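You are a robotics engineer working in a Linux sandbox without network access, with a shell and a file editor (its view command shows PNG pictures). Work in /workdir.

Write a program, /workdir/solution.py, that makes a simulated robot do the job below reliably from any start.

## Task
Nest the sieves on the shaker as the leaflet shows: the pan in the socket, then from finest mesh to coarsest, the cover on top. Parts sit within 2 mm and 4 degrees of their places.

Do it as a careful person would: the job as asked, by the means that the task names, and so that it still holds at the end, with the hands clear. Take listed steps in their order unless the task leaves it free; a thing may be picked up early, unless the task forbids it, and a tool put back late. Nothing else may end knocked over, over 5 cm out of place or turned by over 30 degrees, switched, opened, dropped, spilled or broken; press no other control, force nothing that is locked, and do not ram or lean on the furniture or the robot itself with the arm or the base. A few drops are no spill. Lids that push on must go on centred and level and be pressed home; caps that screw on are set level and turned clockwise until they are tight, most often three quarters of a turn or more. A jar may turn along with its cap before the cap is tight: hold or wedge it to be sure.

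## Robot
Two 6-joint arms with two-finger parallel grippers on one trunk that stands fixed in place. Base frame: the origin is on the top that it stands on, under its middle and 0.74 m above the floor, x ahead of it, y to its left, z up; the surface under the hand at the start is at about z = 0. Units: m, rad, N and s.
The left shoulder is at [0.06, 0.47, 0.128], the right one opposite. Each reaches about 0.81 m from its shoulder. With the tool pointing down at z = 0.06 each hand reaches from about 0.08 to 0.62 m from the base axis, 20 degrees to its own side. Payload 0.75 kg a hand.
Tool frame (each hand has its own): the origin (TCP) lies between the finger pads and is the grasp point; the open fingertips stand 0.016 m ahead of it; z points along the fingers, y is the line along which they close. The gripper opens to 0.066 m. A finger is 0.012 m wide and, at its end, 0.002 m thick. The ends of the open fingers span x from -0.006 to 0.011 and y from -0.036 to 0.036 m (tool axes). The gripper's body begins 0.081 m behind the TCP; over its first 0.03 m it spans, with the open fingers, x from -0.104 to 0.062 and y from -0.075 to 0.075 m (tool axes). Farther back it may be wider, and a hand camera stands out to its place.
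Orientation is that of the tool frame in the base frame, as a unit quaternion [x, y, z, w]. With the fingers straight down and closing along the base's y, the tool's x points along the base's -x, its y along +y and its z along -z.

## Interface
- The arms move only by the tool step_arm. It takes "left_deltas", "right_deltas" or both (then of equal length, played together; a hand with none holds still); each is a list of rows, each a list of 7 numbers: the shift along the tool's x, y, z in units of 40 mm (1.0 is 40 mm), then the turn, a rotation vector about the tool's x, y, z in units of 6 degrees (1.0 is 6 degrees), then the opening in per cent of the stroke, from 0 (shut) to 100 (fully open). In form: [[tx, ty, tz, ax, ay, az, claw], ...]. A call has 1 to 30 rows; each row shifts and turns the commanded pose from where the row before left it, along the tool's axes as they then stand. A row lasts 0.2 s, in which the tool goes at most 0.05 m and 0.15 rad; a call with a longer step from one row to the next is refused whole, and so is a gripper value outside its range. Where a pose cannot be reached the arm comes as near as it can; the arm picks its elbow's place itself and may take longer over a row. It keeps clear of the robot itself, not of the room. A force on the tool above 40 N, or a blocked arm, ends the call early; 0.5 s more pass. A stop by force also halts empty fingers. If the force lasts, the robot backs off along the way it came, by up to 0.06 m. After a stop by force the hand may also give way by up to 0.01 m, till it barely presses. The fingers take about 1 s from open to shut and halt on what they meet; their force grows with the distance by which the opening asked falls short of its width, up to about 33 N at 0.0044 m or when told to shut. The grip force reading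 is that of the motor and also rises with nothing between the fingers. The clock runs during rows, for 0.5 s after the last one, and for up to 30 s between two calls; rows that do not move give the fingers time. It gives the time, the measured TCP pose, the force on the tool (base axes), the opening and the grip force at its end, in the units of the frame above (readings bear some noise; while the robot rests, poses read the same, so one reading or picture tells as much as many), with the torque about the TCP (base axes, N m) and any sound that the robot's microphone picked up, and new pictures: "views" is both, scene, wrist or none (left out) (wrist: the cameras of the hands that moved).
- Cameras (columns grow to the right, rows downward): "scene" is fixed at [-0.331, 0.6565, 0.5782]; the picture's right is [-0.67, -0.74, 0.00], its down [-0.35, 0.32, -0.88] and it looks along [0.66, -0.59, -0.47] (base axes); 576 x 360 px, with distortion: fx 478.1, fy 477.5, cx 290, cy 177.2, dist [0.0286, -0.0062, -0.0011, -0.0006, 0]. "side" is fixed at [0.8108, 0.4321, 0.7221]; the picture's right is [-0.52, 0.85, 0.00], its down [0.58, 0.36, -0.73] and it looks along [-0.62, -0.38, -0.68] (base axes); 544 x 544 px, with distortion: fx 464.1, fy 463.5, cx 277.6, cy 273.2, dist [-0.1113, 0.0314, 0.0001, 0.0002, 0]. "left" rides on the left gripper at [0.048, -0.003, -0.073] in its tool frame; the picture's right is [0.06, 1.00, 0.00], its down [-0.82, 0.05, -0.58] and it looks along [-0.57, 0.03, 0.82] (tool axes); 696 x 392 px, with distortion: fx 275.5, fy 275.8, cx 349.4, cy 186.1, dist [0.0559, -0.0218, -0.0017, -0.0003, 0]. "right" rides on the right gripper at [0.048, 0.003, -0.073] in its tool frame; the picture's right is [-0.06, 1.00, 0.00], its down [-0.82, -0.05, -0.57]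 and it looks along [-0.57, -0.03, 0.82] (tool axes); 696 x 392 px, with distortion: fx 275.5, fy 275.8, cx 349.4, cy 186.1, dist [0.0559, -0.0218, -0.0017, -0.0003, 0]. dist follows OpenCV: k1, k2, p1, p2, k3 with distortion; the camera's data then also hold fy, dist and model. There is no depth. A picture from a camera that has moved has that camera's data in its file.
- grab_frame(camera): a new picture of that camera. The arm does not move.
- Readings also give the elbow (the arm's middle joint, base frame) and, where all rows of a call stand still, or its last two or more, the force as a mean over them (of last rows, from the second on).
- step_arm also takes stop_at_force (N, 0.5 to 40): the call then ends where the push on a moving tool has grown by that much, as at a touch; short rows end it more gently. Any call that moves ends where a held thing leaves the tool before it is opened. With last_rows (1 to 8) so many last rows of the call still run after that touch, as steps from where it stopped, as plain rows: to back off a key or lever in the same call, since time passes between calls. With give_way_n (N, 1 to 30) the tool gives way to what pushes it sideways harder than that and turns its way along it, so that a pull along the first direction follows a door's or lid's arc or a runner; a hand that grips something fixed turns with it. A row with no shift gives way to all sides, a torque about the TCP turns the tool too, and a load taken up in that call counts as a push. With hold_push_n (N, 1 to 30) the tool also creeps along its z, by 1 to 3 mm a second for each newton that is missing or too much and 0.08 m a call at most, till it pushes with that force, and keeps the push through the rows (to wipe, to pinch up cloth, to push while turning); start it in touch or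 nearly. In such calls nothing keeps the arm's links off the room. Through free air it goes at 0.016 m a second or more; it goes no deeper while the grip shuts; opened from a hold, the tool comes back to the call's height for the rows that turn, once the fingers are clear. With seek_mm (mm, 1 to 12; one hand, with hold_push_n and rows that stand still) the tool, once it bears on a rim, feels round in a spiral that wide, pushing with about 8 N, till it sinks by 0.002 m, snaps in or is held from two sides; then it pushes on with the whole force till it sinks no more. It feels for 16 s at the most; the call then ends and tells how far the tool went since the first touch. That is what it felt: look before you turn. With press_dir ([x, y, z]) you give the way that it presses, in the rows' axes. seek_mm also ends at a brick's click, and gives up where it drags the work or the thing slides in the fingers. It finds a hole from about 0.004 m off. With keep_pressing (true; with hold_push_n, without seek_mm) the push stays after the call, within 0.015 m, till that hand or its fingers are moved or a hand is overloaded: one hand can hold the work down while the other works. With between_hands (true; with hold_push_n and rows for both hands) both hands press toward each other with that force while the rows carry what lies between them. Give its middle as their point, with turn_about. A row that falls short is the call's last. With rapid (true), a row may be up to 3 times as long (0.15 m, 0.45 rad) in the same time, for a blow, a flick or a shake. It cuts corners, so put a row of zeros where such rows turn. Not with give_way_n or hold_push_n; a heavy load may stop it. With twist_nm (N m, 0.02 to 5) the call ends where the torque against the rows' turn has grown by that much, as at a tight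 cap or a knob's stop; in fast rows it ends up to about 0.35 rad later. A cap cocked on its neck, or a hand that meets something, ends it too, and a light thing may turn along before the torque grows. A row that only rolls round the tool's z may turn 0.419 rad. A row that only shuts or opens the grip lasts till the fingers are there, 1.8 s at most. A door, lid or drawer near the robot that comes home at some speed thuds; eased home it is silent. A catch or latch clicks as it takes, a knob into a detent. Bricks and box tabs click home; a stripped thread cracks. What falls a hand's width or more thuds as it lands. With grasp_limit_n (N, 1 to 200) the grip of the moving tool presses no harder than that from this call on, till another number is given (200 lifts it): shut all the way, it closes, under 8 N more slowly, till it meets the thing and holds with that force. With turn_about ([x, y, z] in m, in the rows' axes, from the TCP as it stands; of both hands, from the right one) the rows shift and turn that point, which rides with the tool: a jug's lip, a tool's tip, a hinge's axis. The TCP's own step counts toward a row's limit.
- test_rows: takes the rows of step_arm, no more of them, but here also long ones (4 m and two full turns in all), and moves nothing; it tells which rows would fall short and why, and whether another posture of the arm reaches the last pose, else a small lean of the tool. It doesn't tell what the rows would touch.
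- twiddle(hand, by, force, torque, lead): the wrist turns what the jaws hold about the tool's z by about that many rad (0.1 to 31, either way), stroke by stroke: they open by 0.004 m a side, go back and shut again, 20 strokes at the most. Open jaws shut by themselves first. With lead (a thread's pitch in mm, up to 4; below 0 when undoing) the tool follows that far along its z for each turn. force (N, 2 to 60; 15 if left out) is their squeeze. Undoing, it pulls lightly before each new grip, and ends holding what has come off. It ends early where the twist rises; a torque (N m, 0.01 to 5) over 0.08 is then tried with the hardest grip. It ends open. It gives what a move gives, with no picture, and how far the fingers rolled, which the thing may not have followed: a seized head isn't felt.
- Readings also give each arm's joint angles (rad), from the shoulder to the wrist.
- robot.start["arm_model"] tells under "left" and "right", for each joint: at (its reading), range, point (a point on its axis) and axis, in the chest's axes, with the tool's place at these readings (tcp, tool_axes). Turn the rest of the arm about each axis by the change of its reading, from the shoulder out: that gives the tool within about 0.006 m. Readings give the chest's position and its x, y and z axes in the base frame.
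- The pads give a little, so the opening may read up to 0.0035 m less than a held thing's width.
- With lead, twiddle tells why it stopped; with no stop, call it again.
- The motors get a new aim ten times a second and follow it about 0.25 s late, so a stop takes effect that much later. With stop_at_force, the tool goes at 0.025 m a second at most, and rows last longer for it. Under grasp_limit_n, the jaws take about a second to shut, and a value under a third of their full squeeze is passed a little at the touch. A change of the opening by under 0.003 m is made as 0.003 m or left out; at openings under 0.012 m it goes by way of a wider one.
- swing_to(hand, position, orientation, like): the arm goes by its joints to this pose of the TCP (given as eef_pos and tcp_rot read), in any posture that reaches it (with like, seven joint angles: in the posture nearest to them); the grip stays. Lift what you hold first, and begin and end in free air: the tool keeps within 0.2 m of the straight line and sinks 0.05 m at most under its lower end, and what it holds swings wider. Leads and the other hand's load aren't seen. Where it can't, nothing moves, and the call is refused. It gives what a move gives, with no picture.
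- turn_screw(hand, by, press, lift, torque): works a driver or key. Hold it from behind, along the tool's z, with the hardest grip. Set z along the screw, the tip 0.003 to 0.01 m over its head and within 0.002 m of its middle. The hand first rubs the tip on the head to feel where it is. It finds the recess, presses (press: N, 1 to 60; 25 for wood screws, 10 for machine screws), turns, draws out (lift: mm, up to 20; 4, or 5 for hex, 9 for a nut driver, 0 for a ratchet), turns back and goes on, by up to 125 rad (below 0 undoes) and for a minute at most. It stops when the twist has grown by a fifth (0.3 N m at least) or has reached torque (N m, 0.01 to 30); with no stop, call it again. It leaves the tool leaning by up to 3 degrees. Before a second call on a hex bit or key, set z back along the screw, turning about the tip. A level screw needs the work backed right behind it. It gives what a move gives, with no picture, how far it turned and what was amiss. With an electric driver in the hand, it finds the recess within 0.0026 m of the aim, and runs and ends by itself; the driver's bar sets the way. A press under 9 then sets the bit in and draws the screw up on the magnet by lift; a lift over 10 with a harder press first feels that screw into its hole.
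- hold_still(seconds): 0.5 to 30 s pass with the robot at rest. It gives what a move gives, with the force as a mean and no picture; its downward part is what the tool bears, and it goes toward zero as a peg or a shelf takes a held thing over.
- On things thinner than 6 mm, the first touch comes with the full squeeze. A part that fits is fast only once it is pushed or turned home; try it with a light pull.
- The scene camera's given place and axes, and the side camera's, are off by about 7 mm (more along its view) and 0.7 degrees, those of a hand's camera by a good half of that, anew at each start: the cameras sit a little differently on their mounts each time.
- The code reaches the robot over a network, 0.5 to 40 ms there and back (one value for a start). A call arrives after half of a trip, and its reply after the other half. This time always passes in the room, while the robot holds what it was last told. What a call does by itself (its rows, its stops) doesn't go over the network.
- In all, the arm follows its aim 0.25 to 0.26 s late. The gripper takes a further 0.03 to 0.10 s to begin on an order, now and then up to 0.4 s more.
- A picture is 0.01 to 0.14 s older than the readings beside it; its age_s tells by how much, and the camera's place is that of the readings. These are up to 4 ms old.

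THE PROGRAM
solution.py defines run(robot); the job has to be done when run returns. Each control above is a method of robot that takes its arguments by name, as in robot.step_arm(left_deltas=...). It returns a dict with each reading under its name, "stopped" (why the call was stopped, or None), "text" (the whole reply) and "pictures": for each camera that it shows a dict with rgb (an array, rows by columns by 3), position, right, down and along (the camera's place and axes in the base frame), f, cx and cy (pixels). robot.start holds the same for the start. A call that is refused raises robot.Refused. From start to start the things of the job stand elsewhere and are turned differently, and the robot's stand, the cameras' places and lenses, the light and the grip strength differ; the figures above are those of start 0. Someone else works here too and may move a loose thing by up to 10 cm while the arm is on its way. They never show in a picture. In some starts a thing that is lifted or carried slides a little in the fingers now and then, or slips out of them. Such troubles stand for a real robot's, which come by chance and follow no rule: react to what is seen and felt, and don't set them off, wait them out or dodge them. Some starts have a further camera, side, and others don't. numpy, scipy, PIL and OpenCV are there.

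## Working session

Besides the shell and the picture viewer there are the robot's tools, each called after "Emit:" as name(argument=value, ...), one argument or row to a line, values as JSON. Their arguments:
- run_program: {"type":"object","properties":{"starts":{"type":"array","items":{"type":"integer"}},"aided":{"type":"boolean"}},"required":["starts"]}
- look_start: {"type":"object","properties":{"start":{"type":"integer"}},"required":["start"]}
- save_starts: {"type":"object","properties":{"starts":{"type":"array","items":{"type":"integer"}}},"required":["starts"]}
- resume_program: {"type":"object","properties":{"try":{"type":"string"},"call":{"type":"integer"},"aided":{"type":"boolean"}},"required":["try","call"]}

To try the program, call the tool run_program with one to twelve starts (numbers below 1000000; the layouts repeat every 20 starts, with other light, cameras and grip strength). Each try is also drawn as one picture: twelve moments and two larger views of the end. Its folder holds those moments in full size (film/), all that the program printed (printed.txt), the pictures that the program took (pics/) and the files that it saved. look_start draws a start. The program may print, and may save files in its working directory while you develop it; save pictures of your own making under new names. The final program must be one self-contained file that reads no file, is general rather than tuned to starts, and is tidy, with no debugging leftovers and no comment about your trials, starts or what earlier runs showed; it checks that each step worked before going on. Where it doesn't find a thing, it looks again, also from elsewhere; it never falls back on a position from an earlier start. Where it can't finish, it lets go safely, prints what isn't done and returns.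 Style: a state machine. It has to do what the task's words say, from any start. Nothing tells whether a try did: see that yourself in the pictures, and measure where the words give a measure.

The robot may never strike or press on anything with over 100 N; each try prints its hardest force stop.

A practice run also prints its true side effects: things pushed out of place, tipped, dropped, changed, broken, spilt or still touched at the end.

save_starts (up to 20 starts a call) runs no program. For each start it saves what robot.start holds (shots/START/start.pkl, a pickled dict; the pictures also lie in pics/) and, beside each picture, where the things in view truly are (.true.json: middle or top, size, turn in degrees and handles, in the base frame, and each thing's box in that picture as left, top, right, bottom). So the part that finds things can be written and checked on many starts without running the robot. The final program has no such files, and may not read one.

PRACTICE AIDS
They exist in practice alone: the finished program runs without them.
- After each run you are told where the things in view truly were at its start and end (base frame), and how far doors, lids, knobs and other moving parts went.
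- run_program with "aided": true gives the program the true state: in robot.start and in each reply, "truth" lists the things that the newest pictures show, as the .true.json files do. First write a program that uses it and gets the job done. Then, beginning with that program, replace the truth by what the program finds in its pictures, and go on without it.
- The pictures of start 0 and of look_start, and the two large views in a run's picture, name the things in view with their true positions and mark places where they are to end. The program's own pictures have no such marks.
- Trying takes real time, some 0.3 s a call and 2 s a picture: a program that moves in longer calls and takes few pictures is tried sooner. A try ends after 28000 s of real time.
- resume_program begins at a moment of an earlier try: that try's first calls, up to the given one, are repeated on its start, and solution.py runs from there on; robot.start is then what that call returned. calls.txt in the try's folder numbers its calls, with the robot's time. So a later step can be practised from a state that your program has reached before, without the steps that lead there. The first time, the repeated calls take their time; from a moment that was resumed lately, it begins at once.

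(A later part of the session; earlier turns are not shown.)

```bash
cd /workdir && cat src/p6_job.py
```

```text
# ---------------------------------------------------------------- the job

class Job:
    """A state machine: each state is a method that returns the next one."""

    TRIES = 14      # for each part

    def __init__(self, robot):
        self.robot = robot
        self.arms = [Arm(robot, "left"), Arm(robot, "right")]
        self.world = World(self.arms)
        self.level = 0          # how many parts are nested
        self.spent = Counter()  # tries, by level
        self.arm = None         # the arm that is at work
        self.grasp = None
        self.tried = []         # grasps that did not take the next part
        self.astray = {}        # how far each nested part sits off the socket's axis
        self.held = None        # the held part's pose in the tool frame
        self.source = None      # where it was taken from
        self.target = None      # where it is to sit

    def run(self):
        state = self.survey
        while state:
            try:
                state = state()
            except Interrupted as reason:
                print("A move ended early:", reason)
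                state = self.recover

    # ---- what the states share

    @property
    def name(self):
        return NEST[self.level]

    @property
    def kind(self):
        return KINDS[self.name]

    @property
    def base(self):
        """The name of what the next part goes into."""
        return NEST[self.level - 1] if self.level else "socket"

    def may_try(self, extra=0):
        """Counts a try at the next part; False when there have been too many."""
        self.spent[self.level] += 1
        return self.spent[self.level] <= self.TRIES + extra

    def seat(self):
        return Pose(self.world.where(self.base).top + self.kind.rise * UP, UP)

    def posts(self, without=None):
        """What the hands must keep clear of, as upright cylinders."""
        posts = [(0, 0, 0.05, 1.0)] + [(*arm.chain.shoulder[:2], 0.1, 0.1) for arm in self.arms]
        for name in self.world.latest:
            x, y, z = self.world.where(name).top
            if name == "socket":
                posts += [(x, y, 0.104, z - 0.018), (x, y, 0.056, z - 0.011), (x, y, 0.037, z)]
            elif name != without:
                slope = norm(self.world.where(name).axis[:2])
                posts.append((x, y, 0.03 + 0.012 * slope, z + KINDS[name].crest + 0.029 * slope))
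        return np.array(posts)

    def move(self, goal):
        load = np.zeros((0, 3))
        if self.held:
            frame, _ = local_frames(self.held.top, self.held.axis, self.arm.mount[0])
            ring = [(29 * np.cos(a), 29 * np.sin(a), h) for a in np.arange(8) * np.pi / 4 for h in (0, -31)]
            load = self.held.top + MM * np.array(ring) @ frame
        self.arm.travel(plan_route(self.arm, goal, self.posts(), load))

    def park(self):
        side = self.arm.side
        self.move(self.arm.chain.solve(np.array([0.25, 0.38 * side, 0.25]), pointing(-20 * DEG * side, 0)))

    def move_to_see(self, point, distance):
        joints = plan_look(self.arm, point, distance, self.posts())
        if joints is not None:
            self.move(joints)

    def take_over(self, arm):
        if self.arm not in (None, arm):
            self.park()
        self.arm = arm

    def scan(self, view, heights=(0.036,)):
        """Notes the loose parts that a view shows, and the socket if it is still missing."""
        socket = find_socket(view) if "socket" not in self.world.latest else None
        if socket:
            self.world.record("socket", view, socket.pose, 0.035)
        found = {name: fit for name, fit in find_parts(view, NEST[self.level:], heights).items()
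                 if name not in self.world.latest or norm(fit.pose.top - self.world.where(name).top) < 0.15}
        for name, fit in found.items():
            self.world.record(name, view, fit.pose, 0.03)
        return found

    def measure(self, view, name, guess, shown=0.45):
        """Fits a thing near a guess and notes it; None if the view does not bear it out."""
        fit = locate(view, KINDS[name].shape if name in KINDS else SOCKET, guess)
        if fit.shown < shown or not bears_out(view, name, fit):
            return None
        self.world.record(name, view, fit.pose, 0.02)
        return fit.pose

    def gripping(self):
        return self.arm.claw == 0 and self.arm.opening > self.kind.width - 0.008

    def measure_held(self, view, doubt):
        """Finds the held part anew, also if it has slid or swung between the pads; False if it is not there."""
        if not self.gripping():
            return False
        for error, angle in [(doubt, 0)] + [(4 * MM, angle) for angle in (0, 20, -20, 40, -40)]:
            spin = turn([0, angle * DEG, 0])
            pose = self.held.out_of(PAD - spin @ PAD, spin).out_of(*view.tool)
            fit = locate(view, self.kind.shape, Guess(pose, error, error, error / 0.025))
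            if fit.match > 0.52:
                self.held = fit.pose.into(*view.tool)
                view.screens = [(((0, 30.5, -32 if self.name != "cover" else -10, 1.5),), fit.pose)]
                return True
        return False

    def plan(self):
        pose, posts = self.world.where(self.name), self.posts(self.name)
        grasps = [plan_grasp(arm, self.kind, pose, self.seat(), posts, self.tried) for arm in self.arms]
        return min(filter(None, grasps), key=lambda grasp: grasp.cost, default=None)

    def seated(self, view):
        """Looks for the part on the nest; whether it sits level and fully down there."""
        seat = self.seat()
        pose = (self.measure(view, self.name, Guess(seat, 3 * MM, 3 * MM, 3 * DEG))
                or self.measure(view, self.name, Guess(seat.raised(0.006), 9 * MM, 6 * MM, 12 * DEG)))
        if not pose:
            return False
        error = pose.top - seat.top
        return abs(error[2]) < 3.5 * MM and norm(error[:2]) < 6 * MM and pose.axis[2] > np.cos(3.2 * DEG)

    def steer_held(self, top, *how):
        """Lowers the held part until its upper face is at a point."""
        return self.arm.close_in(top - self.arm.pose[1] @ self.held.top, UP, *how)

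    def let_go(self):
        """Opens the fingers a little, rises clear of the part and draws back to see all of it."""
        arm, self.held = self.arm, None
        arm.set_claw(min(self.kind.width + 0.014, FULL_OPENING))
        arm.rise_to(arm.pose[0][2] + self.kind.crest - self.kind.tips + 0.01)
        arm.claw = 100.0
        arm.nudge(0.005 * UP - 0.025 * arm.pose[1][:, 2])

    # ---- the states

    def survey(self):
        """Looks over both boards, and calibrates each camera by its own fingers."""
        views = []
        for arm, y in zip(self.arms, (0.2, -0.28)):
            self.arm, shots = arm, [(self.robot.start["pictures"][arm.name], arm.read, arm.opening)]
            for x, lean in ((0.2, -25), (0.32, -20)):
                self.move(arm.chain.solve(np.array([x, y, 0.27]), pointing(0, lean * DEG)))
                shots.append(arm.shoot())
            self.park()
            arm.shift = camera_shift([(picture, *arm.chain.pose(read)) for picture, read, _ in shots])
            views += [(arm, shot) for shot in shots[1:]]
        for arm, shot in views:
            self.scan(arm.view(shot))
            self.world.calibrate()
        return self.view_socket

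    def view_socket(self):
        """Each hand takes a close look at the socket, which ties the two arms together."""
        for arm in self.arms:
            if "socket" not in self.world.latest:
                return self.search
            self.take_over(arm)
            top = self.world.where("socket").top
            self.move_to_see(top, 0.17)
            view = arm.view()
            if not self.measure(view, "socket", Guess(Pose(top, UP), 9 * MM, 6 * MM, 2 * DEG)):
                self.world.forget("socket")
                self.scan(view)
            self.world.calibrate()
        return self.choose

    def search(self):
        """Looks from place after place for what is missing, also on top of other things."""
        if not self.may_try():
            return self.finish
        missing = "socket" if "socket" not in self.world.latest else self.name
        first = np.r_[self.world.traces.get(missing, (0.3, 0.0))[:2], 0.03]
        places = [np.array([x, y, 0.03]) for x in (0.15, 0.3, 0.45) for y in (-0.42, -0.25, -0.1, 0.1, 0.28)]
        for place in [first] + sorted(places, key=lambda place: norm(place - first)):
            arm = self.arms[int(place[1] < 0)]
            joints = plan_look(arm, place, 0.3, self.posts())
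            if joints is not None:
                self.take_over(arm)
                self.move(joints)
                self.scan(arm.view(), (0.036, 0.068, 0.1))
                if missing in self.world.latest:
                    return self.view_socket if missing == "socket" else self.choose
        return self.finish

    def choose(self):
        """Picks the arm for the next part and looks at the part from above."""
        if self.level == len(NEST) or not self.may_try():
            return self.finish
        if self.name not in self.world.latest or "socket" not in self.world.latest:
            return self.search
        self.grasp = self.plan()
        if not self.grasp:
            return self.finish
        self.take_over(self.grasp.arm)
        pose = self.world.where(self.name)
        self.move_to_see(pose.top, 0.2)
        view = self.arm.view()
        if self.name not in self.scan(view) and not self.measure(view, self.name, Guess(pose, 6 * MM, 6 * MM, 6 * DEG)):
            self.world.forget(self.name)
            return self.search
        self.world.calibrate()
        self.grasp = self.plan()
        return self.reach if self.grasp and self.grasp.arm is self.arm else self.choose

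    def reach(self):
        """Brings the open fingers round the part, looking again at each stage."""
        arm, grasp, pose = self.arm, self.grasp, self.world.where(self.name)
        self.tried.append(grasp)
        origin, axes = hover_for(*tool_for(grasp.grip, pose, grasp.heading), pose.axis)
        self.move(arm.chain.solve(origin, axes))
        arm.rise_to(origin[2] - 6 * MM)
        clear = self.kind.crest - self.kind.tips + 7 * MM
        for doubt, height, slack in ((5 * MM, clear, 1.5 * MM), (3 * MM, 0.0, MM)):
            pose = self.measure(arm.view(), self.name, Guess(pose, doubt, doubt, 5 * DEG))
            if not pose:
                return self.withdraw
            origin, axes = tool_for(grasp.grip, pose, grasp.heading)
            if height:
                arm.square_up(axes)
            if not arm.close_in(origin + height * pose.axis, pose.axis, slack, 10 * MM):
                return self.withdraw
        return self.grip

    def grip(self):
        """Shuts the fingers, lifts the part and checks that it came along."""
        arm, self.source = self.arm, self.world.where(self.name)
        self.held = self.source.into(*arm.pose)
        arm.set_claw(0.0)
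        if abs(arm.opening - self.kind.width) > 0.005:
            return self.withdraw
        self.tried = []
        self.world.forget(self.name)
        arm.rise_to(arm.pose[0][2] + 0.045)
        return self.carry if self.measure_held(arm.view(), 3 * MM) else self.lost

    def carry(self):
        """Takes the part to the nest's side, from where the camera sees past it."""
        arm, seat = self.arm, self.seat()
        heading = arm.chain.heading(seat.top)
        goal = Pose(seat.top + turn(UP * heading) @ [-0.016, 0.068 * arm.side, self.kind.dip + 0.024], UP)
        origin, axes = tool_for(self.held, goal, arm.chain.heading(goal.top))
        if arm.chain.ease(arm.chain.solve(origin, axes)) < -0.1:
            return self.set_down
        self.move(arm.chain.solve(origin, axes))
        arm.rise_to(origin[2] - 3 * MM)
        view = arm.view()
        if not self.measure_held(view, 2 * MM):
            return self.lost
        guess = Guess(Pose(self.world.where(self.base).top, UP), 4 * MM, 3 * MM, 1.5 * DEG)
        if not self.measure(view, self.base, guess, 0.25):
            return self.carry if self.may_try() and self.spent[self.level] % 2 else self.set_down
        self.world.calibrate()
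        return self.align

    def align(self):
        """Centres the part just over its seat, by what shows of the rim below it."""
        arm, seat, held = self.arm, self.seat(), self.held
        origin, axes = tool_for(held, seat, arm.chain.heading(seat.top))
        arm.rise_to(origin[2] + self.kind.dip + 0.021)
        arm.nudge((origin - arm.pose[0]) * [1, 1, 0], rotvec(axes @ arm.pose[1].T))
        arm.square_up(axes)
        self.steer_held(seat.top + (self.kind.dip + 0.009) * UP, 1.2 * MM, 6 * MM)
        view = arm.view()
        if not self.measure_held(view, MM):
            return self.lost
        if self.held.out_of(*arm.pose).axis[2] < np.cos(2.5 * DEG):
            return self.retry
        below = Guess(Pose(self.world.where(self.base).top, UP), 1.5 * MM, 0.3 * MM, 0.3 * DEG)
        fit = locate(view, KINDS[self.base].shape if self.level else SOCKET, below)
        # Each part has play in the next; some of it is used to keep the nest over the socket's axis.
        astray = self.astray.get(self.base, np.zeros(3))
        upright = -unit(astray) * min(norm(astray), MM)
        self.target = Pose((fit.pose if fit.match > 0.4 else below.pose).top + upright + self.kind.rise * UP, UP)
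        return self.lower

    def lower(self):
        """Lowers the part into its seat, without bearing on the nest."""
        top = self.target.top
        if self.steer_held(top + (self.kind.dip + 0.002) * UP, 0.8 * MM, 3 * MM):
            self.steer_held(top + 1.2 * MM * UP, self.kind.slack, 3 * MM, 6 * MM, 14)
        if not self.measure_held(self.arm.view(), MM):
            return self.lost
        pose = self.held.out_of(*self.arm.pose)
        inside = pose.top[2] - top[2] < self.kind.dip - 3.5 * MM and pose.axis[2] > np.cos(4 * DEG)
        return self.release if inside else self.retry

    def retry(self):
        """Lifts a part that did not go in, for another try."""
        self.arm.rise_to(self.arm.pose[0][2] + 0.03)
        return self.carry if self.may_try() else self.set_down

    def release(self):
        """Lets go and checks that the part sits level in its place."""
        self.let_go()
        return self.gauge if self.seated(self.arm.view()) else self.inspect

    def gauge(self):
        """Measures from two sides how far the part sits off the socket's axis, and seats it anew if too far."""
        if self.name == "pan":
            return self.accept
        height = sum(KINDS[name].rise for name in NEST[:self.level + 1])
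        socket, rows, sides = self.world.place("socket"), [0.1 * np.eye(2)], [0.0, 0.0]
        for arm in sorted(self.arms, key=lambda arm: arm is not self.arm):
            self.take_over(arm)
            self.move(plan_side_look(arm, socket, self.posts()))
            across, offset, match = side_offset(arm.view(), socket, KNOB if self.name == "cover" else BAND, height)
            if match > 0.4:
                rows.append(across[:2])
                sides.append(offset)
        self.astray[self.name] = astray = np.r_[np.linalg.lstsq(np.vstack(rows), sides, rcond=None)[0], 0]
        return self.choose if norm(astray) > 1.75 * MM and self.spent[self.level] < 6 else self.accept

    def accept(self):
        self.level += 1
        self.world.calibrate()
        return self.choose

    def inspect(self):
        """Looks at the nest after a mishap: the part may sit on it, and those below may be gone."""
        self.move_to_see(self.seat().top, 0.17)
        view = self.arm.view()
        if self.seated(view):
            return self.gauge
        if self.name in self.world.latest:
            return self.choose
        while not self.measure(view, self.base, Guess(self.world.where(self.base), 5 * MM, 3 * MM, 2 * DEG)):
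            self.world.forget(self.base)
            if not self.level:
                return self.search
            self.level -= 1
        return self.choose

    def withdraw(self):
        """Opens the fingers and rises, to look for the part again."""
        self.held = None
        self.arm.set_claw(FULL_OPENING)
        self.arm.rise_to(self.arm.pose[0][2] + 0.04)
        return self.choose

    def lost(self):
        """The part is not in the fingers as it should be."""
        if self.gripping():
            return self.set_down
        print("The", self.name, "part has left the fingers.")
        self.world.traces[self.name] = place = self.held.out_of(*self.arm.pose).top
        self.withdraw()
        return self.inspect if norm((place - self.seat().top)[:2]) < 0.13 else self.search

    def set_down(self):
        """Puts the held part back where it was taken from."""
        arm = self.arm
        origin, axes = tool_for(self.held, self.source, self.grasp.heading)
        self.move(arm.chain.solve(origin + 0.045 * UP, axes))
        arm.close_in(origin + MM * UP, UP, 1.5 * MM, 6 * MM)
        self.let_go()
        self.measure(arm.view(), self.name, Guess(self.source, 5 * MM, 5 * MM, 8 * DEG))
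        return self.inspect

    def recover(self):
        """Rises after a move that was stopped."""
        if not self.may_try(extra=6):
            return self.abandon
        with suppress(Interrupted):
            if self.held and not self.gripping():
                self.arm.set_claw(FULL_OPENING)
            self.arm.rise_to(self.arm.pose[0][2] + 0.03)
        self.arm.resume()
        if self.held:
            return self.retry if self.gripping() else self.lost
        if self.level == len(NEST):
            return self.finish
        return self.inspect if "socket" in self.world.latest else self.search

    def abandon(self):
        """When no move goes through any more: lowers what is held until it bears on something."""
        with suppress(Interrupted):
            if self.held:
                self.arm.close_in(self.arm.pose[0] * [1, 1, 0], UP, 0.01, 0.012)
        with suppress(Interrupted):
            self.withdraw()
        return self.report

    def finish(self):
        self.park()
        return self.report

    def report(self):
        if self.level < len(NEST):
            print("Not nested:", ", ".join(NEST[self.level:]))


def run(robot):
    Job(robot).run()
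```

```bash
cd /workdir && cat src/p2_vision.py src/p3_find.py
```

```text
# ---------------------------------------------------------------- the parts

@dataclass(frozen=True)
class Shape:
    """A turned part, in mm; heights count from its upper face."""
    edges: tuple    # radius, height, weight, shade on the near side and on the far side (1: brighter inside)
    walls: tuple    # radius, lower end, upper end
    solids: tuple   # inner radius, outer radius, lower end, upper end


SIEVE = Shape(edges=((29, 0, 1, 1, 0), (27, 0, 0.6, 0, -1), (22.4, -22.4, 0.6, 1, 1), (29, -24, 0.8, 0, 0)),
              walls=((29, -24, 0),),
              solids=((27, 29, -24, 0),))
PAN = Shape(edges=((29, 0, 1, 1, 1), (27, 0, 0.6, -1, -1), (26, -29.2, 0.4, 0, 0), (29, -30.3, 0.5, 0, 0)),
            walls=((29, -30.3, 0),),
            solids=((27, 29, -30.3, 0),))
COVER = Shape(edges=((29, 0, 1, 1, 0), (8, 17, 0.8, 1, 0), (9, 0, 1, -1, -1)),
              walls=((9, 0, 16),),
              solids=((0, 29, -3, 0), (0, 9, 0, 16)))
SOCKET = Shape(edges=((36, 0, 1, 1, 0), (31, 0, 1, -1, -1), (29.5, -1.6, 0.5, 1, -1), (36, -12, 0.8, -1, -1),
                      (54.8, -12, 0.8, 1, -1)),
               walls=(),
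               solids=((29.5, 36, -12, -1.6), (31, 36, -1.6, 0)))

# Seen from the side: the socket with the nest in it, a sieve in the nest, and the cover on it.
FOOT = Shape(edges=((36, 0, 1, 1, 0), (36, -12, 0.8, -1, -1), (54.8, -12, 1, 1, -1)),
             walls=(),
             solids=((0, 36, -12, 0), (0, 29.5, 0, 190)))
BAND = Shape(edges=((29, 0, 1, 0, 0), (29, -24, 1, 0, 0)), walls=((29, -24, 0),), solids=((0, 29, -60, 30),))
KNOB = Shape(edges=((9, 0, 0.3, 0, 0),), walls=((9, 1, 8), (9, 8, 15), (29, -3, 0)), solids=((0, 9, -3, 30),))

# The edges of one open finger in the tool frame (mm): back of the pad, tip, outer flank.
FINGER_EDGES = (((-1.4, 33, 15), (-10.5, 33, -40), 16),
                ((-0.5, 33, 16), (7.5, 33, 16), 6),
                ((10.1, 35, 13), (20.5, 48, -30), 16))
FINGER_OUTLINE = ((-13, 33, -55), (-1.3, 33, 16), (9.4, 34, 16), (20.5, 48, -30), (26, 62, -45), (28, 75, -55))
FULL_OPENING = 66 * MM


def hidden(solids, points, eye):
    """Which points the solids hide from the eye, all in the part's own frame (mm)."""
    ray = eye - points
    rise = np.where(np.abs(ray[..., 2]) < 1e-6, 1e-6, ray[..., 2])
    a = np.maximum(ray[..., 0] ** 2 + ray[..., 1] ** 2, 1e-9)
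    b = points[..., 0] * ray[..., 0] + points[..., 1] * ray[..., 1]
    c = points[..., 0] ** 2 + points[..., 1] ** 2
    result = np.zeros(a.shape, bool)
    for inner, outer, low, high in solids:
        ends = (low + 0.1 - points[..., 2]) / rise, (high - 0.1 - points[..., 2]) / rise
        first, last = np.maximum(np.minimum(*ends), 0), np.minimum(np.maximum(*ends), 1)
        nearest = np.clip(-b / a, first, last)
        least, most = (a * nearest + 2 * b) * nearest + c, np.maximum(
            (a * first + 2 * b) * first, (a * last + 2 * b) * last) + c
        result |= (last > first) & (least < (outer - 0.05) ** 2) & (most > (inner + 0.05) ** 2)
    return result


def local_frames(tops, axes, eye):
    """For each pose a frame (rows x, y, z) whose x points to the eye's side, and the eye in it."""
    offset = eye - tops
    height = (offset * axes).sum(-1, keepdims=True)
    toward = unit(offset - height * axes + 1e-9 * np.cross(axes, [0.6, 0.8, 0.0]))
    frames = np.stack([toward, np.cross(axes, toward), axes], -2)
    return frames, np.einsum("...ij,...j->...i", frames, offset) / MM


def outline(shape, tops, axes, eye, count):
    """Points along a shape's edges at many poses: place, direction, weight (0 if hidden), shade."""
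    frames, eyes = local_frames(tops, axes, eye)
    points, along, weight, shade = [], [], [], []
    for radius, height, worth, near, far in shape.edges:
        angle = np.linspace(0, 2 * np.pi, int(count * min(1, radius / 16)), endpoint=False) + 0.03
        ring = np.stack([np.cos(angle), np.sin(angle), 0 * angle], -1)
        points.append(np.broadcast_to(radius * ring + height * UP, (len(tops),) + ring.shape))
        along.append(np.cross(UP, ring))
        weight += [worth] * len(ring)
        shade.append(np.where(ring[:, 0] * eyes[:, :1] > radius, near, far))
    weight = [np.broadcast_to(weight, (len(tops), len(weight)))]
    for radius, low, high in shape.walls:
        heights = np.linspace(low, high, count // 8 + 2)[1:-1]
        cosine = np.minimum(radius / np.maximum(eyes[:, :1], 1e-6), 1)
        for side in (-1, 1):
            points.append(np.stack(np.broadcast_arrays(
                radius * cosine, side * radius * np.sqrt(1 - cosine ** 2), heights), -1))
            along.append(np.tile(UP, (len(heights), 1)))
            weight.append(np.repeat(cosine < 0.9, len(heights), 1))
            shade.append(np.zeros((len(tops), len(heights))))
    points = np.concatenate(points, 1)
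    weight = np.concatenate(weight, 1) * ~hidden(shape.solids, points, eyes[:, None])
    return tops[:, None] + MM * points @ frames, np.concatenate(along) @ frames, weight, np.concatenate(shade, 1)


# ---------------------------------------------------------------- pictures

BLEED = 0.32    # px by which a blurred edge at full contrast shifts toward its dark side


def sample(image, pixels, how=cv2.INTER_LINEAR):
    grid = np.ascontiguousarray(pixels, np.float32).reshape(len(pixels), -1, 2)
    values = cv2.remap(image, grid, None, how, borderMode=cv2.BORDER_REPLICATE)
    return values.reshape(pixels.shape[:-1] + image.shape[2:])


def edge_field(image, blur):
    """How strong an edge each pixel holds, with twice its normal's angle as a vector."""
    smooth = cv2.GaussianBlur(image, (0, 0), blur)
    level = cv2.GaussianBlur(image.mean(2), (0, 0), 3 * blur) + 40
    gx, gy = (cv2.Sobel(smooth, cv2.CV_32F, *order) * (blur / 8) for order in ((1, 0), (0, 1)))
    twice = np.dstack([(gx * gx - gy * gy).mean(2), 2 * (gx * gy).mean(2)])
    return cv2.GaussianBlur(twice / (norm(twice) + (0.03 * level) ** 2)[..., None], (0, 0), 0.7 * blur)


class View:
    """A hand camera's picture, with the camera's place in the base frame."""

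    def __init__(self, picture, shift=0.0):
        self.image = cv2.GaussianBlur(picture["rgb"].astype(np.float32), (0, 0), 0.5)
        self.eye = np.array(picture["position"]) + shift
        self.axes = Rotation.from_matrix([picture[k] for k in ("right", "down", "along")]).as_matrix()
        self.focal = np.array([picture["f"], picture.get("fy", picture["f"])])
        self.centre = np.array([picture["cx"], picture["cy"]])
        self.lens = np.array(picture.get("dist", np.zeros(5)), float)
        self.clear = np.zeros(self.image.shape[:2], np.uint8)
        self.clear[2:-2, 2:-2] = 1
        self.screens = []
        self.fields = {}

    def project(self, points):
        seen = (points - self.eye) @ self.axes.T
        depth = np.maximum(seen[..., 2], 1e-3)
        x, y = np.clip(seen[..., 0] / depth, -1.7, 1.7), np.clip(seen[..., 1] / depth, -1.0, 1.0)
        k1, k2, p1, p2, k3 = self.lens
        r2 = x * x + y * y
        gain = 1 + r2 * (k1 + r2 * (k2 + r2 * k3))
        bent = np.stack([x * gain + 2 * p1 * x * y + p2 * (r2 + 2 * x * x),
                         y * gain + 2 * p2 * x * y + p1 * (r2 + 2 * y * y)], -1)
        return bent * self.focal + self.centre

    def scale(self, point):
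        """Pixels to the millimetre at a point."""
        return self.focal[0] * MM / max((point - self.eye) @ self.axes[2], 0.03)

    def mask_fingers(self, origin, axes, opening):
        """Leaves out what lies behind the fingers."""
        corners = np.array(FINGER_OUTLINE) * MM - [0, (FULL_OPENING - opening) / 2, 0]
        height, width = self.clear.shape
        for side in (-1, 1):
            rim = self.project(origin + corners * [1, side, 1] @ axes.T)
            rim = np.vstack([rim, [width * (0.5 + side), 2 * height], [rim[0, 0], 2 * height]]).astype(np.int32)
            cv2.fillPoly(self.clear, [rim], 0)
            cv2.polylines(self.clear, [rim], True, 0, 4)

    def shows(self, points, pixels):
        shown = sample(self.clear, pixels, cv2.INTER_NEAREST) > 0
        for solids, pose in self.screens:
            frame, eye = local_frames(pose.top, pose.axis, self.eye)
            shown &= ~hidden(solids, (points - pose.top) @ frame.T / MM, eye)
        return shown

    def trace(self, shape, tops, axes, count):
        """A shape's edge points at many poses, with their pixels, normals, weights and shades."""
        points, along, weight, shade = outline(shape, tops, axes, self.eye, count)
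        pixels = self.project(points)
        step = self.project(points + 0.1 * MM * along) - pixels
        normals = unit(step[..., ::-1] * [-1, 1])
        return points, pixels, normals, weight, self.shows(points, pixels), shade

    def rough_score(self, shape, tops, axes, blur):
        if blur not in self.fields:
            self.fields[blur] = edge_field(self.image, blur)
        _, pixels, normals, weight, shown, _ = self.trace(shape, tops, axes, 24)
        found, (x, y) = sample(self.fields[blur], pixels), np.moveaxis(normals, -1, 0)
        match = found[..., 0] * (x * x - y * y) + found[..., 1] * 2 * x * y
        return (weight * shown * match).sum(1) / ((weight * shown).sum(1) + 0.1 * weight.sum(1))

    def edges_near(self, pixels, normals, shade, reach):
        """The offsets (px) along each normal at which edges lie, and how clear each is (0 to 1)."""
        offsets = np.arange(-reach - 1.5, reach + 1.6, 0.5)
        sideways = np.array([-2.4, -1.2, 0, 1.2, 2.4])[:, None] * (normals[:, None, None, ::-1] * [-1, 1])
        strip = pixels[:, None, None] + offsets[:, None, None] * normals[:, None, None] + sideways
        profile = sample(self.image, strip, cv2.INTER_CUBIC).mean(2)
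        slope, level = profile[:, 3:-1] - profile[:, 1:-3], profile.mean(2) + 1
        size = norm(slope) / np.sqrt(3)
        before, at, after = size[:, :-2], size[:, 1:-1], size[:, 2:]
        peak = (at > before) & (at >= after) & (shade[:, None] * slope[:, 1:-1].sum(2) <= 0)
        where = offsets[3:-3] + 0.25 * (before - after) / np.minimum(before - 2 * at + after, -1e-6) * peak
        bleed = BLEED * (level[:, 6:] - level[:, :-6]) / (level[:, 6:] + level[:, :-6])
        faint = 0.03 * (level[:, 3:-3] + 40)
        return where + bleed, peak * at ** 2 / (at ** 2 + faint ** 2)


# ---------------------------------------------------------------- fitting a shape

@dataclass(frozen=True)
class Guess:
    """An expected pose, and how far it may be off across its axis, along it (m) and in tilt."""
    pose: Pose
    across: float
    along: float
    tilt: float

    def basis(self):
        first = unit(np.cross(self.pose.axis, [0.3, 0.95, 0.01]))
        return np.array([first, np.cross(self.pose.axis, first), self.pose.axis])

    def poses(self, errors):
        """Tops and axes for errors given in units of the doubt."""
        basis = self.basis()
        tops = self.pose.top + errors[:, :3] * [self.across, self.across, self.along] @ basis
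        return tops, unit(self.pose.axis + self.tilt * errors[:, 3:] @ basis[:2])


@dataclass(frozen=True)
class Fit:
    pose: Pose
    match: float     # share of the edges in view that the picture bears out
    shown: float     # share of the edges that are in view
    worth: float     # match, less a charge for straying from the guess
    error: np.ndarray


def refine(view, shape, guess, error, widths):
    """Draws the shape's edges onto the picture's, with a capture width (px) that narrows."""
    probes = np.vstack([np.zeros(5), 1e-3 * np.eye(5)])
    for width in widths:
        tops, axes = guess.poses(error + probes)
        points, pixels, normals, weight, shown, shade = view.trace(shape, tops[:1], axes[:1], 48)
        use = (weight[0] > 0) & shown[0]
        share = weight[0, use].sum() / weight.sum()
        if use.sum() < 12:
            return Fit(Pose(tops[0], axes[0]), 0.0, share, -1.0, error)
        points, pixels, normals, weight = points[0, use], pixels[0, use], normals[0, use], weight[0, use]
        moved = tops[1:, None] + points - tops[0] + np.cross(np.cross(axes[0], axes[1:])[:, None], points - tops[0])
        slopes = ((view.project(moved) - pixels) * normals).sum(2).T / 1e-3
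        inward = np.sign(((pixels - view.project(tops[0] + ((points - tops[0]) @ axes[0])[:, None] * axes[0]))
                          * normals).sum(1))
        where, clear = view.edges_near(pixels, normals, shade[0, use] * inward, np.ceil(2.5 * width))
        step = np.zeros(5)
        for _ in range(3):
            pull = clear * np.exp(-0.5 * ((where - (slopes @ step)[:, None]) / width) ** 2)
            pull = pull * clear
            total = pull.sum(1)
            trust = 0.25 * weight * total / (total + 0.25) / width ** 2
            goal = (pull * where).sum(1) / np.maximum(total, 1e-9)
            step = np.linalg.solve((slopes.T * trust) @ slopes + np.eye(5), slopes.T @ (trust * goal) - error)
        error = error + step
    borne = (clear * np.exp(-0.5 * ((where - (slopes @ step)[:, None]) / 0.8) ** 2)).max(1)
    match = weight @ borne / (weight.sum() + 3)
    tops, axes = guess.poses(error[None])
    return Fit(Pose(tops[0], axes[0]), match, share, match - 0.005 * error @ error, error)


def locate(view, shape, guess, rounds=2):
    """The best fit of a shape near a guess: random searches on blurred edges, then fine fits."""
    scale = view.scale(guess.pose.top)
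    blur = 1.0 if scale < 1.3 else 1.6 if scale < 2.1 else 2.4
    grain = np.minimum([2 * MM / guess.across] * 2 + [3 * MM / guess.along] + [5 * DEG / guess.tilt] * 2, 0.6)
    random = np.random.default_rng(0)

    def best(errors, count):
        score = view.rough_score(shape, *guess.poses(errors), blur) - 0.005 * (errors ** 2).sum(1)
        return errors[np.argsort(-score)[:count]]

    fits = [refine(view, shape, guess, np.zeros(5), (1.4 * blur, 0.9 * blur, 0.9))]
    seeds = 1.2 * random.normal(size=(1200, 5))
    for _ in range(rounds):
        seeds = best(np.repeat(best(seeds, 16), 30, 0) + 0.7 * grain * random.normal(size=(480, 5)), 80)
        starts = []
        for seed in seeds:
            if len(starts) < 6 and all(norm((seed - other) / grain) > 1.5 for other in starts):
                starts.append(seed)
        fits += [refine(view, shape, guess, start, (1.4 * blur, 0.9 * blur, 0.9)) for start in starts]
        leader = max(fits, key=lambda fit: fit.worth).error
        seeds, blur = leader + grain * random.normal(size=(800, 5)), 1.0
    return refine(view, shape, guess, leader, (0.8, 0.6, 0.6))


def camera_shift(shots):
    """How far a hand's camera truly sits from its stated place (tool axes), from its open fingers."""
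    picture, origin, axes = shots[0]
    view = View(dict(picture, rgb=np.mean([shot[0]["rgb"] for shot in shots], 0)))
    view.eye, view.axes = axes.T @ (view.eye - origin), view.axes @ axes
    lines = [(np.multiply(a, [1, side, 1]) * MM, np.multiply(b, [1, side, 1]) * MM, count)
             for a, b, count in FINGER_EDGES for side in (-1, 1)]
    points = np.vstack([np.linspace(a, b, count) for a, b, count in lines])
    along = np.vstack([np.tile(unit(b - a), (count, 1)) for a, b, count in lines])
    normals = unit((view.project(points + 0.1 * MM * along) - view.project(points))[:, ::-1] * [-1, 1])
    twice = np.stack([normals[:, 0] ** 2 - normals[:, 1] ** 2, 2 * normals[:, 0] * normals[:, 1]], -1)
    grid = np.stack(np.meshgrid(np.arange(-10, 11), np.arange(-7, 8), np.arange(-14, 15)), -1).reshape(-1, 3) * MM
    found = sample(edge_field(view.image, 2.0), view.project(points - grid[:, None]))
    shift = grid[(found * twice).sum((1, 2)).argmax()]
    for width in (3.0, 2.0, 1.5, 1.5):
        pixels = view.project(points - shift)
        slopes = ((view.project(points - shift - MM * np.eye(3)[:, None]) - pixels) * normals).sum(2).T
        where, clear = view.edges_near(pixels, normals, np.zeros(len(points)), 7)
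        pull = clear ** 2 * np.exp(-0.5 * (where / width) ** 2)
        shift = shift + MM * np.linalg.solve((slopes.T * pull.sum(1)) @ slopes + 0.1 * np.eye(3),
                                             slopes.T @ (pull * where).sum(1))
    return shift


# ---------------------------------------------------------------- finding things

WORK_AREA = (-0.02, 0.60), (-0.60, 0.52)

# Each sieve's hue: the angle of (log red/green, log blue/green), in degrees.
HUES = {"purple": 75, "blue": 114, "green": -142, "yellow": -80, "orange": -29, "red": 1}


def round_spots(view, height, radii, count):
    """The places at a height where the picture shows most of a ring between two radii (mm)."""
    cell = 1.5 * MM
    xs, ys = (np.arange(low, high, cell) for low, high in WORK_AREA)
    grid = np.stack(np.broadcast_arrays(xs[None], ys[:, None], height), -1)
    pixels = view.project(grid)
    shown = view.shows(grid, pixels) & (norm(grid - view.eye) < 0.55)
    edges = edge_field(sample(cv2.GaussianBlur(view.image, (0, 0), 0.6), pixels), 1.0) * shown[..., None]
    span = np.arange(-radii[1] - 3, radii[1] + 3.1, cell / MM)
    dx, dy = np.meshgrid(span - span.mean(), span - span.mean())
    reach = np.maximum(np.hypot(dx, dy), 1)
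    band = np.clip(np.minimum(reach - radii[0], radii[1] - reach) / 3 + 0.5, 0, 1)
    band /= band.sum() * reach ** 2
    score = sum(cv2.filter2D(edges[..., i], -1, kernel)
                for i, kernel in enumerate((band * (dx * dx - dy * dy), band * 2 * dx * dy)))
    peaks = (score == cv2.dilate(score, np.ones((19, 19)))) & (score > 0.1)
    return grid[peaks][np.argsort(-score[peaks])[:count]]


def tints(view, pose):
    """The median colours of a part's rim, of its inner wall and of the floor inside it."""
    frame, eye = local_frames(pose.top, pose.axis, view.eye)
    angle = np.linspace(0, 2 * np.pi, 40, endpoint=False)
    ring = np.stack([np.cos(angle), np.sin(angle), 0 * angle], -1)
    colours = []
    for circles in (((27.8, 0),), ((26, -5), (26, -10), (26, -15), (29.5, -3), (29.5, -20)),
                    ((10, -21.5), (15, -21.5), (19, -21.5))):
        local = np.vstack([radius * ring + height * UP for radius, height in circles])
        points = pose.top + MM * local @ frame
        pixels = view.project(points)
        use = view.shows(points, pixels) & ~hidden(SIEVE.solids, local, eye)
        colours.append(np.median(sample(view.image, pixels)[use], 0) if use.sum() > 3 else np.full(3, np.nan))
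    return colours


def identify(view, pose):
    """Which sieve, or the pan, a fitted ring is; its floor is grey and gives the white balance."""
    rim, wall, floor = (colour + 1 for colour in tints(view, pose))
    if np.isnan(rim + wall + floor).any() or np.ptp(np.log(floor)) > 0.2:
        return None
    red, green, blue = np.log(wall / floor)
    if np.hypot(red - green, blue - green) > 0.18:
        hue = np.arctan2(blue - green, red - green) / DEG
        gaps = {name: abs((hue - known + 180) % 360 - 180) for name, known in HUES.items()}
        name = min(gaps, key=gaps.get)
        return name if gaps[name] < 25 else None
    if wall.mean() < 0.5 * floor.mean() and rim.mean() < 0.85 * floor.mean():
        return "black"
    return "pan" if rim.mean() > 1.03 * floor.mean() else None


def is_cover(view, pose):
    """Whether a fitted disc is light grey with a darker knob."""
    frame, _ = local_frames(pose.top, pose.axis, view.eye)
    spots = np.array([[0, 20, 0], [0, -20, 0], [20, 0, 0], [14, 14, 0], [14, -14, 0], [0, 0, 17]])
    colours = sample(view.image, view.project(pose.top + MM * spots @ frame)) + 1
    disc = np.median(colours[:5], 0)
    return np.ptp(np.log(disc)) < 0.2 and colours[5].mean() < 0.95 * disc.mean()


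def looks_real(view, name, fit):
    """Whether a fit may start a new sighting: clear, steeply from above (unlike a print) and of the right colours."""
    ray = unit(view.eye - fit.pose.top)
    steep = ray[2] > np.cos(50 * DEG) and ray @ fit.pose.axis > np.cos(53 * DEG) and fit.pose.axis[2] > np.cos(35 * DEG)
    if not steep or fit.shown < 0.55 or fit.match < {"cover": 0.68, "black": 0.56}.get(name, 0.6):
        return False
    return is_cover(view, fit.pose) if name == "cover" else identify(view, fit.pose) == name


def bears_out(view, name, fit):
    """Whether a fit confirms a thing at the place where it is expected."""
    if name == "socket":
        return fit.worth > 0.37
    colour = identify(view, fit.pose)
    return fit.worth > (0.38 if name == "pan" else 0.5) and (colour == name if name in HUES else colour not in HUES)


def find_parts(view, wanted, heights):
    """The best fit for each wanted part in view whose top is near one of the heights."""
    found = {}
    for spot in np.vstack([round_spots(view, height, (21, 33), 12) for height in heights]):
        guess = Guess(Pose(spot, UP), 8 * MM, 12 * MM, 13 * DEG)
        fit = locate(view, SIEVE, guess, 1)
        name = identify(view, fit.pose)
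        fits = {}
        if name in wanted and name != "pan" and fit.match > 0.45:
            fits[name] = locate(view, SIEVE, replace(guess, pose=fit.pose))
        if name not in HUES and fit.match > 0.3:
            if "pan" in wanted:
                fits["pan"] = locate(view, PAN, guess)
            if "cover" in wanted:
                fits["cover"] = locate(view, COVER, replace(guess, pose=guess.pose.raised(-0.018), tilt=8 * DEG))
        real = [name for name, fit in fits.items()
                if abs(fit.pose.top[2] - spot[2]) < 0.03 and looks_real(view, name, fit)]
        if real:
            name = max(real, key=lambda name: fits[name].worth)
            found[name] = max(fits[name], found.get(name, fits[name]), key=lambda fit: fit.worth)
    return found


def find_socket(view):
    guesses = [Guess(Pose(spot, UP), 8 * MM, 10 * MM, 3 * DEG) for spot in round_spots(view, 0.082, (28, 38), 4)]
    fits = [locate(view, SOCKET, guess) for guess in guesses]
    return max((fit for fit in fits if fit.match > 0.42 and fit.shown > 0.6), key=lambda fit: fit.worth, default=None)



def side_offset(view, socket, shape, height):
    """From a side view: the direction across it, and how far that way a nested part is off the socket's axis."""
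    foot = refine(view, FOOT, Guess(Pose(socket, UP), 4 * MM, 4 * MM, 1.5 * DEG), np.zeros(5), (4, 3, 2, 1.4, 0.9))
    foot = refine(view, FOOT, Guess(foot.pose, 2 * MM, MM, 2 * DEG), np.zeros(5), (1.4, 0.9, 0.6, 0.6))
    place = foot.pose.raised(height)
    part = refine(view, shape, Guess(place, 2 * MM, MM, 0.01 * DEG), np.zeros(5), (3, 2, 1.4, 0.9, 0.6, 0.6))
    across = unit(np.cross(place.axis, place.top - view.eye))
    return across, (part.pose.top - place.top) @ across, min(foot.match, part.match)
```

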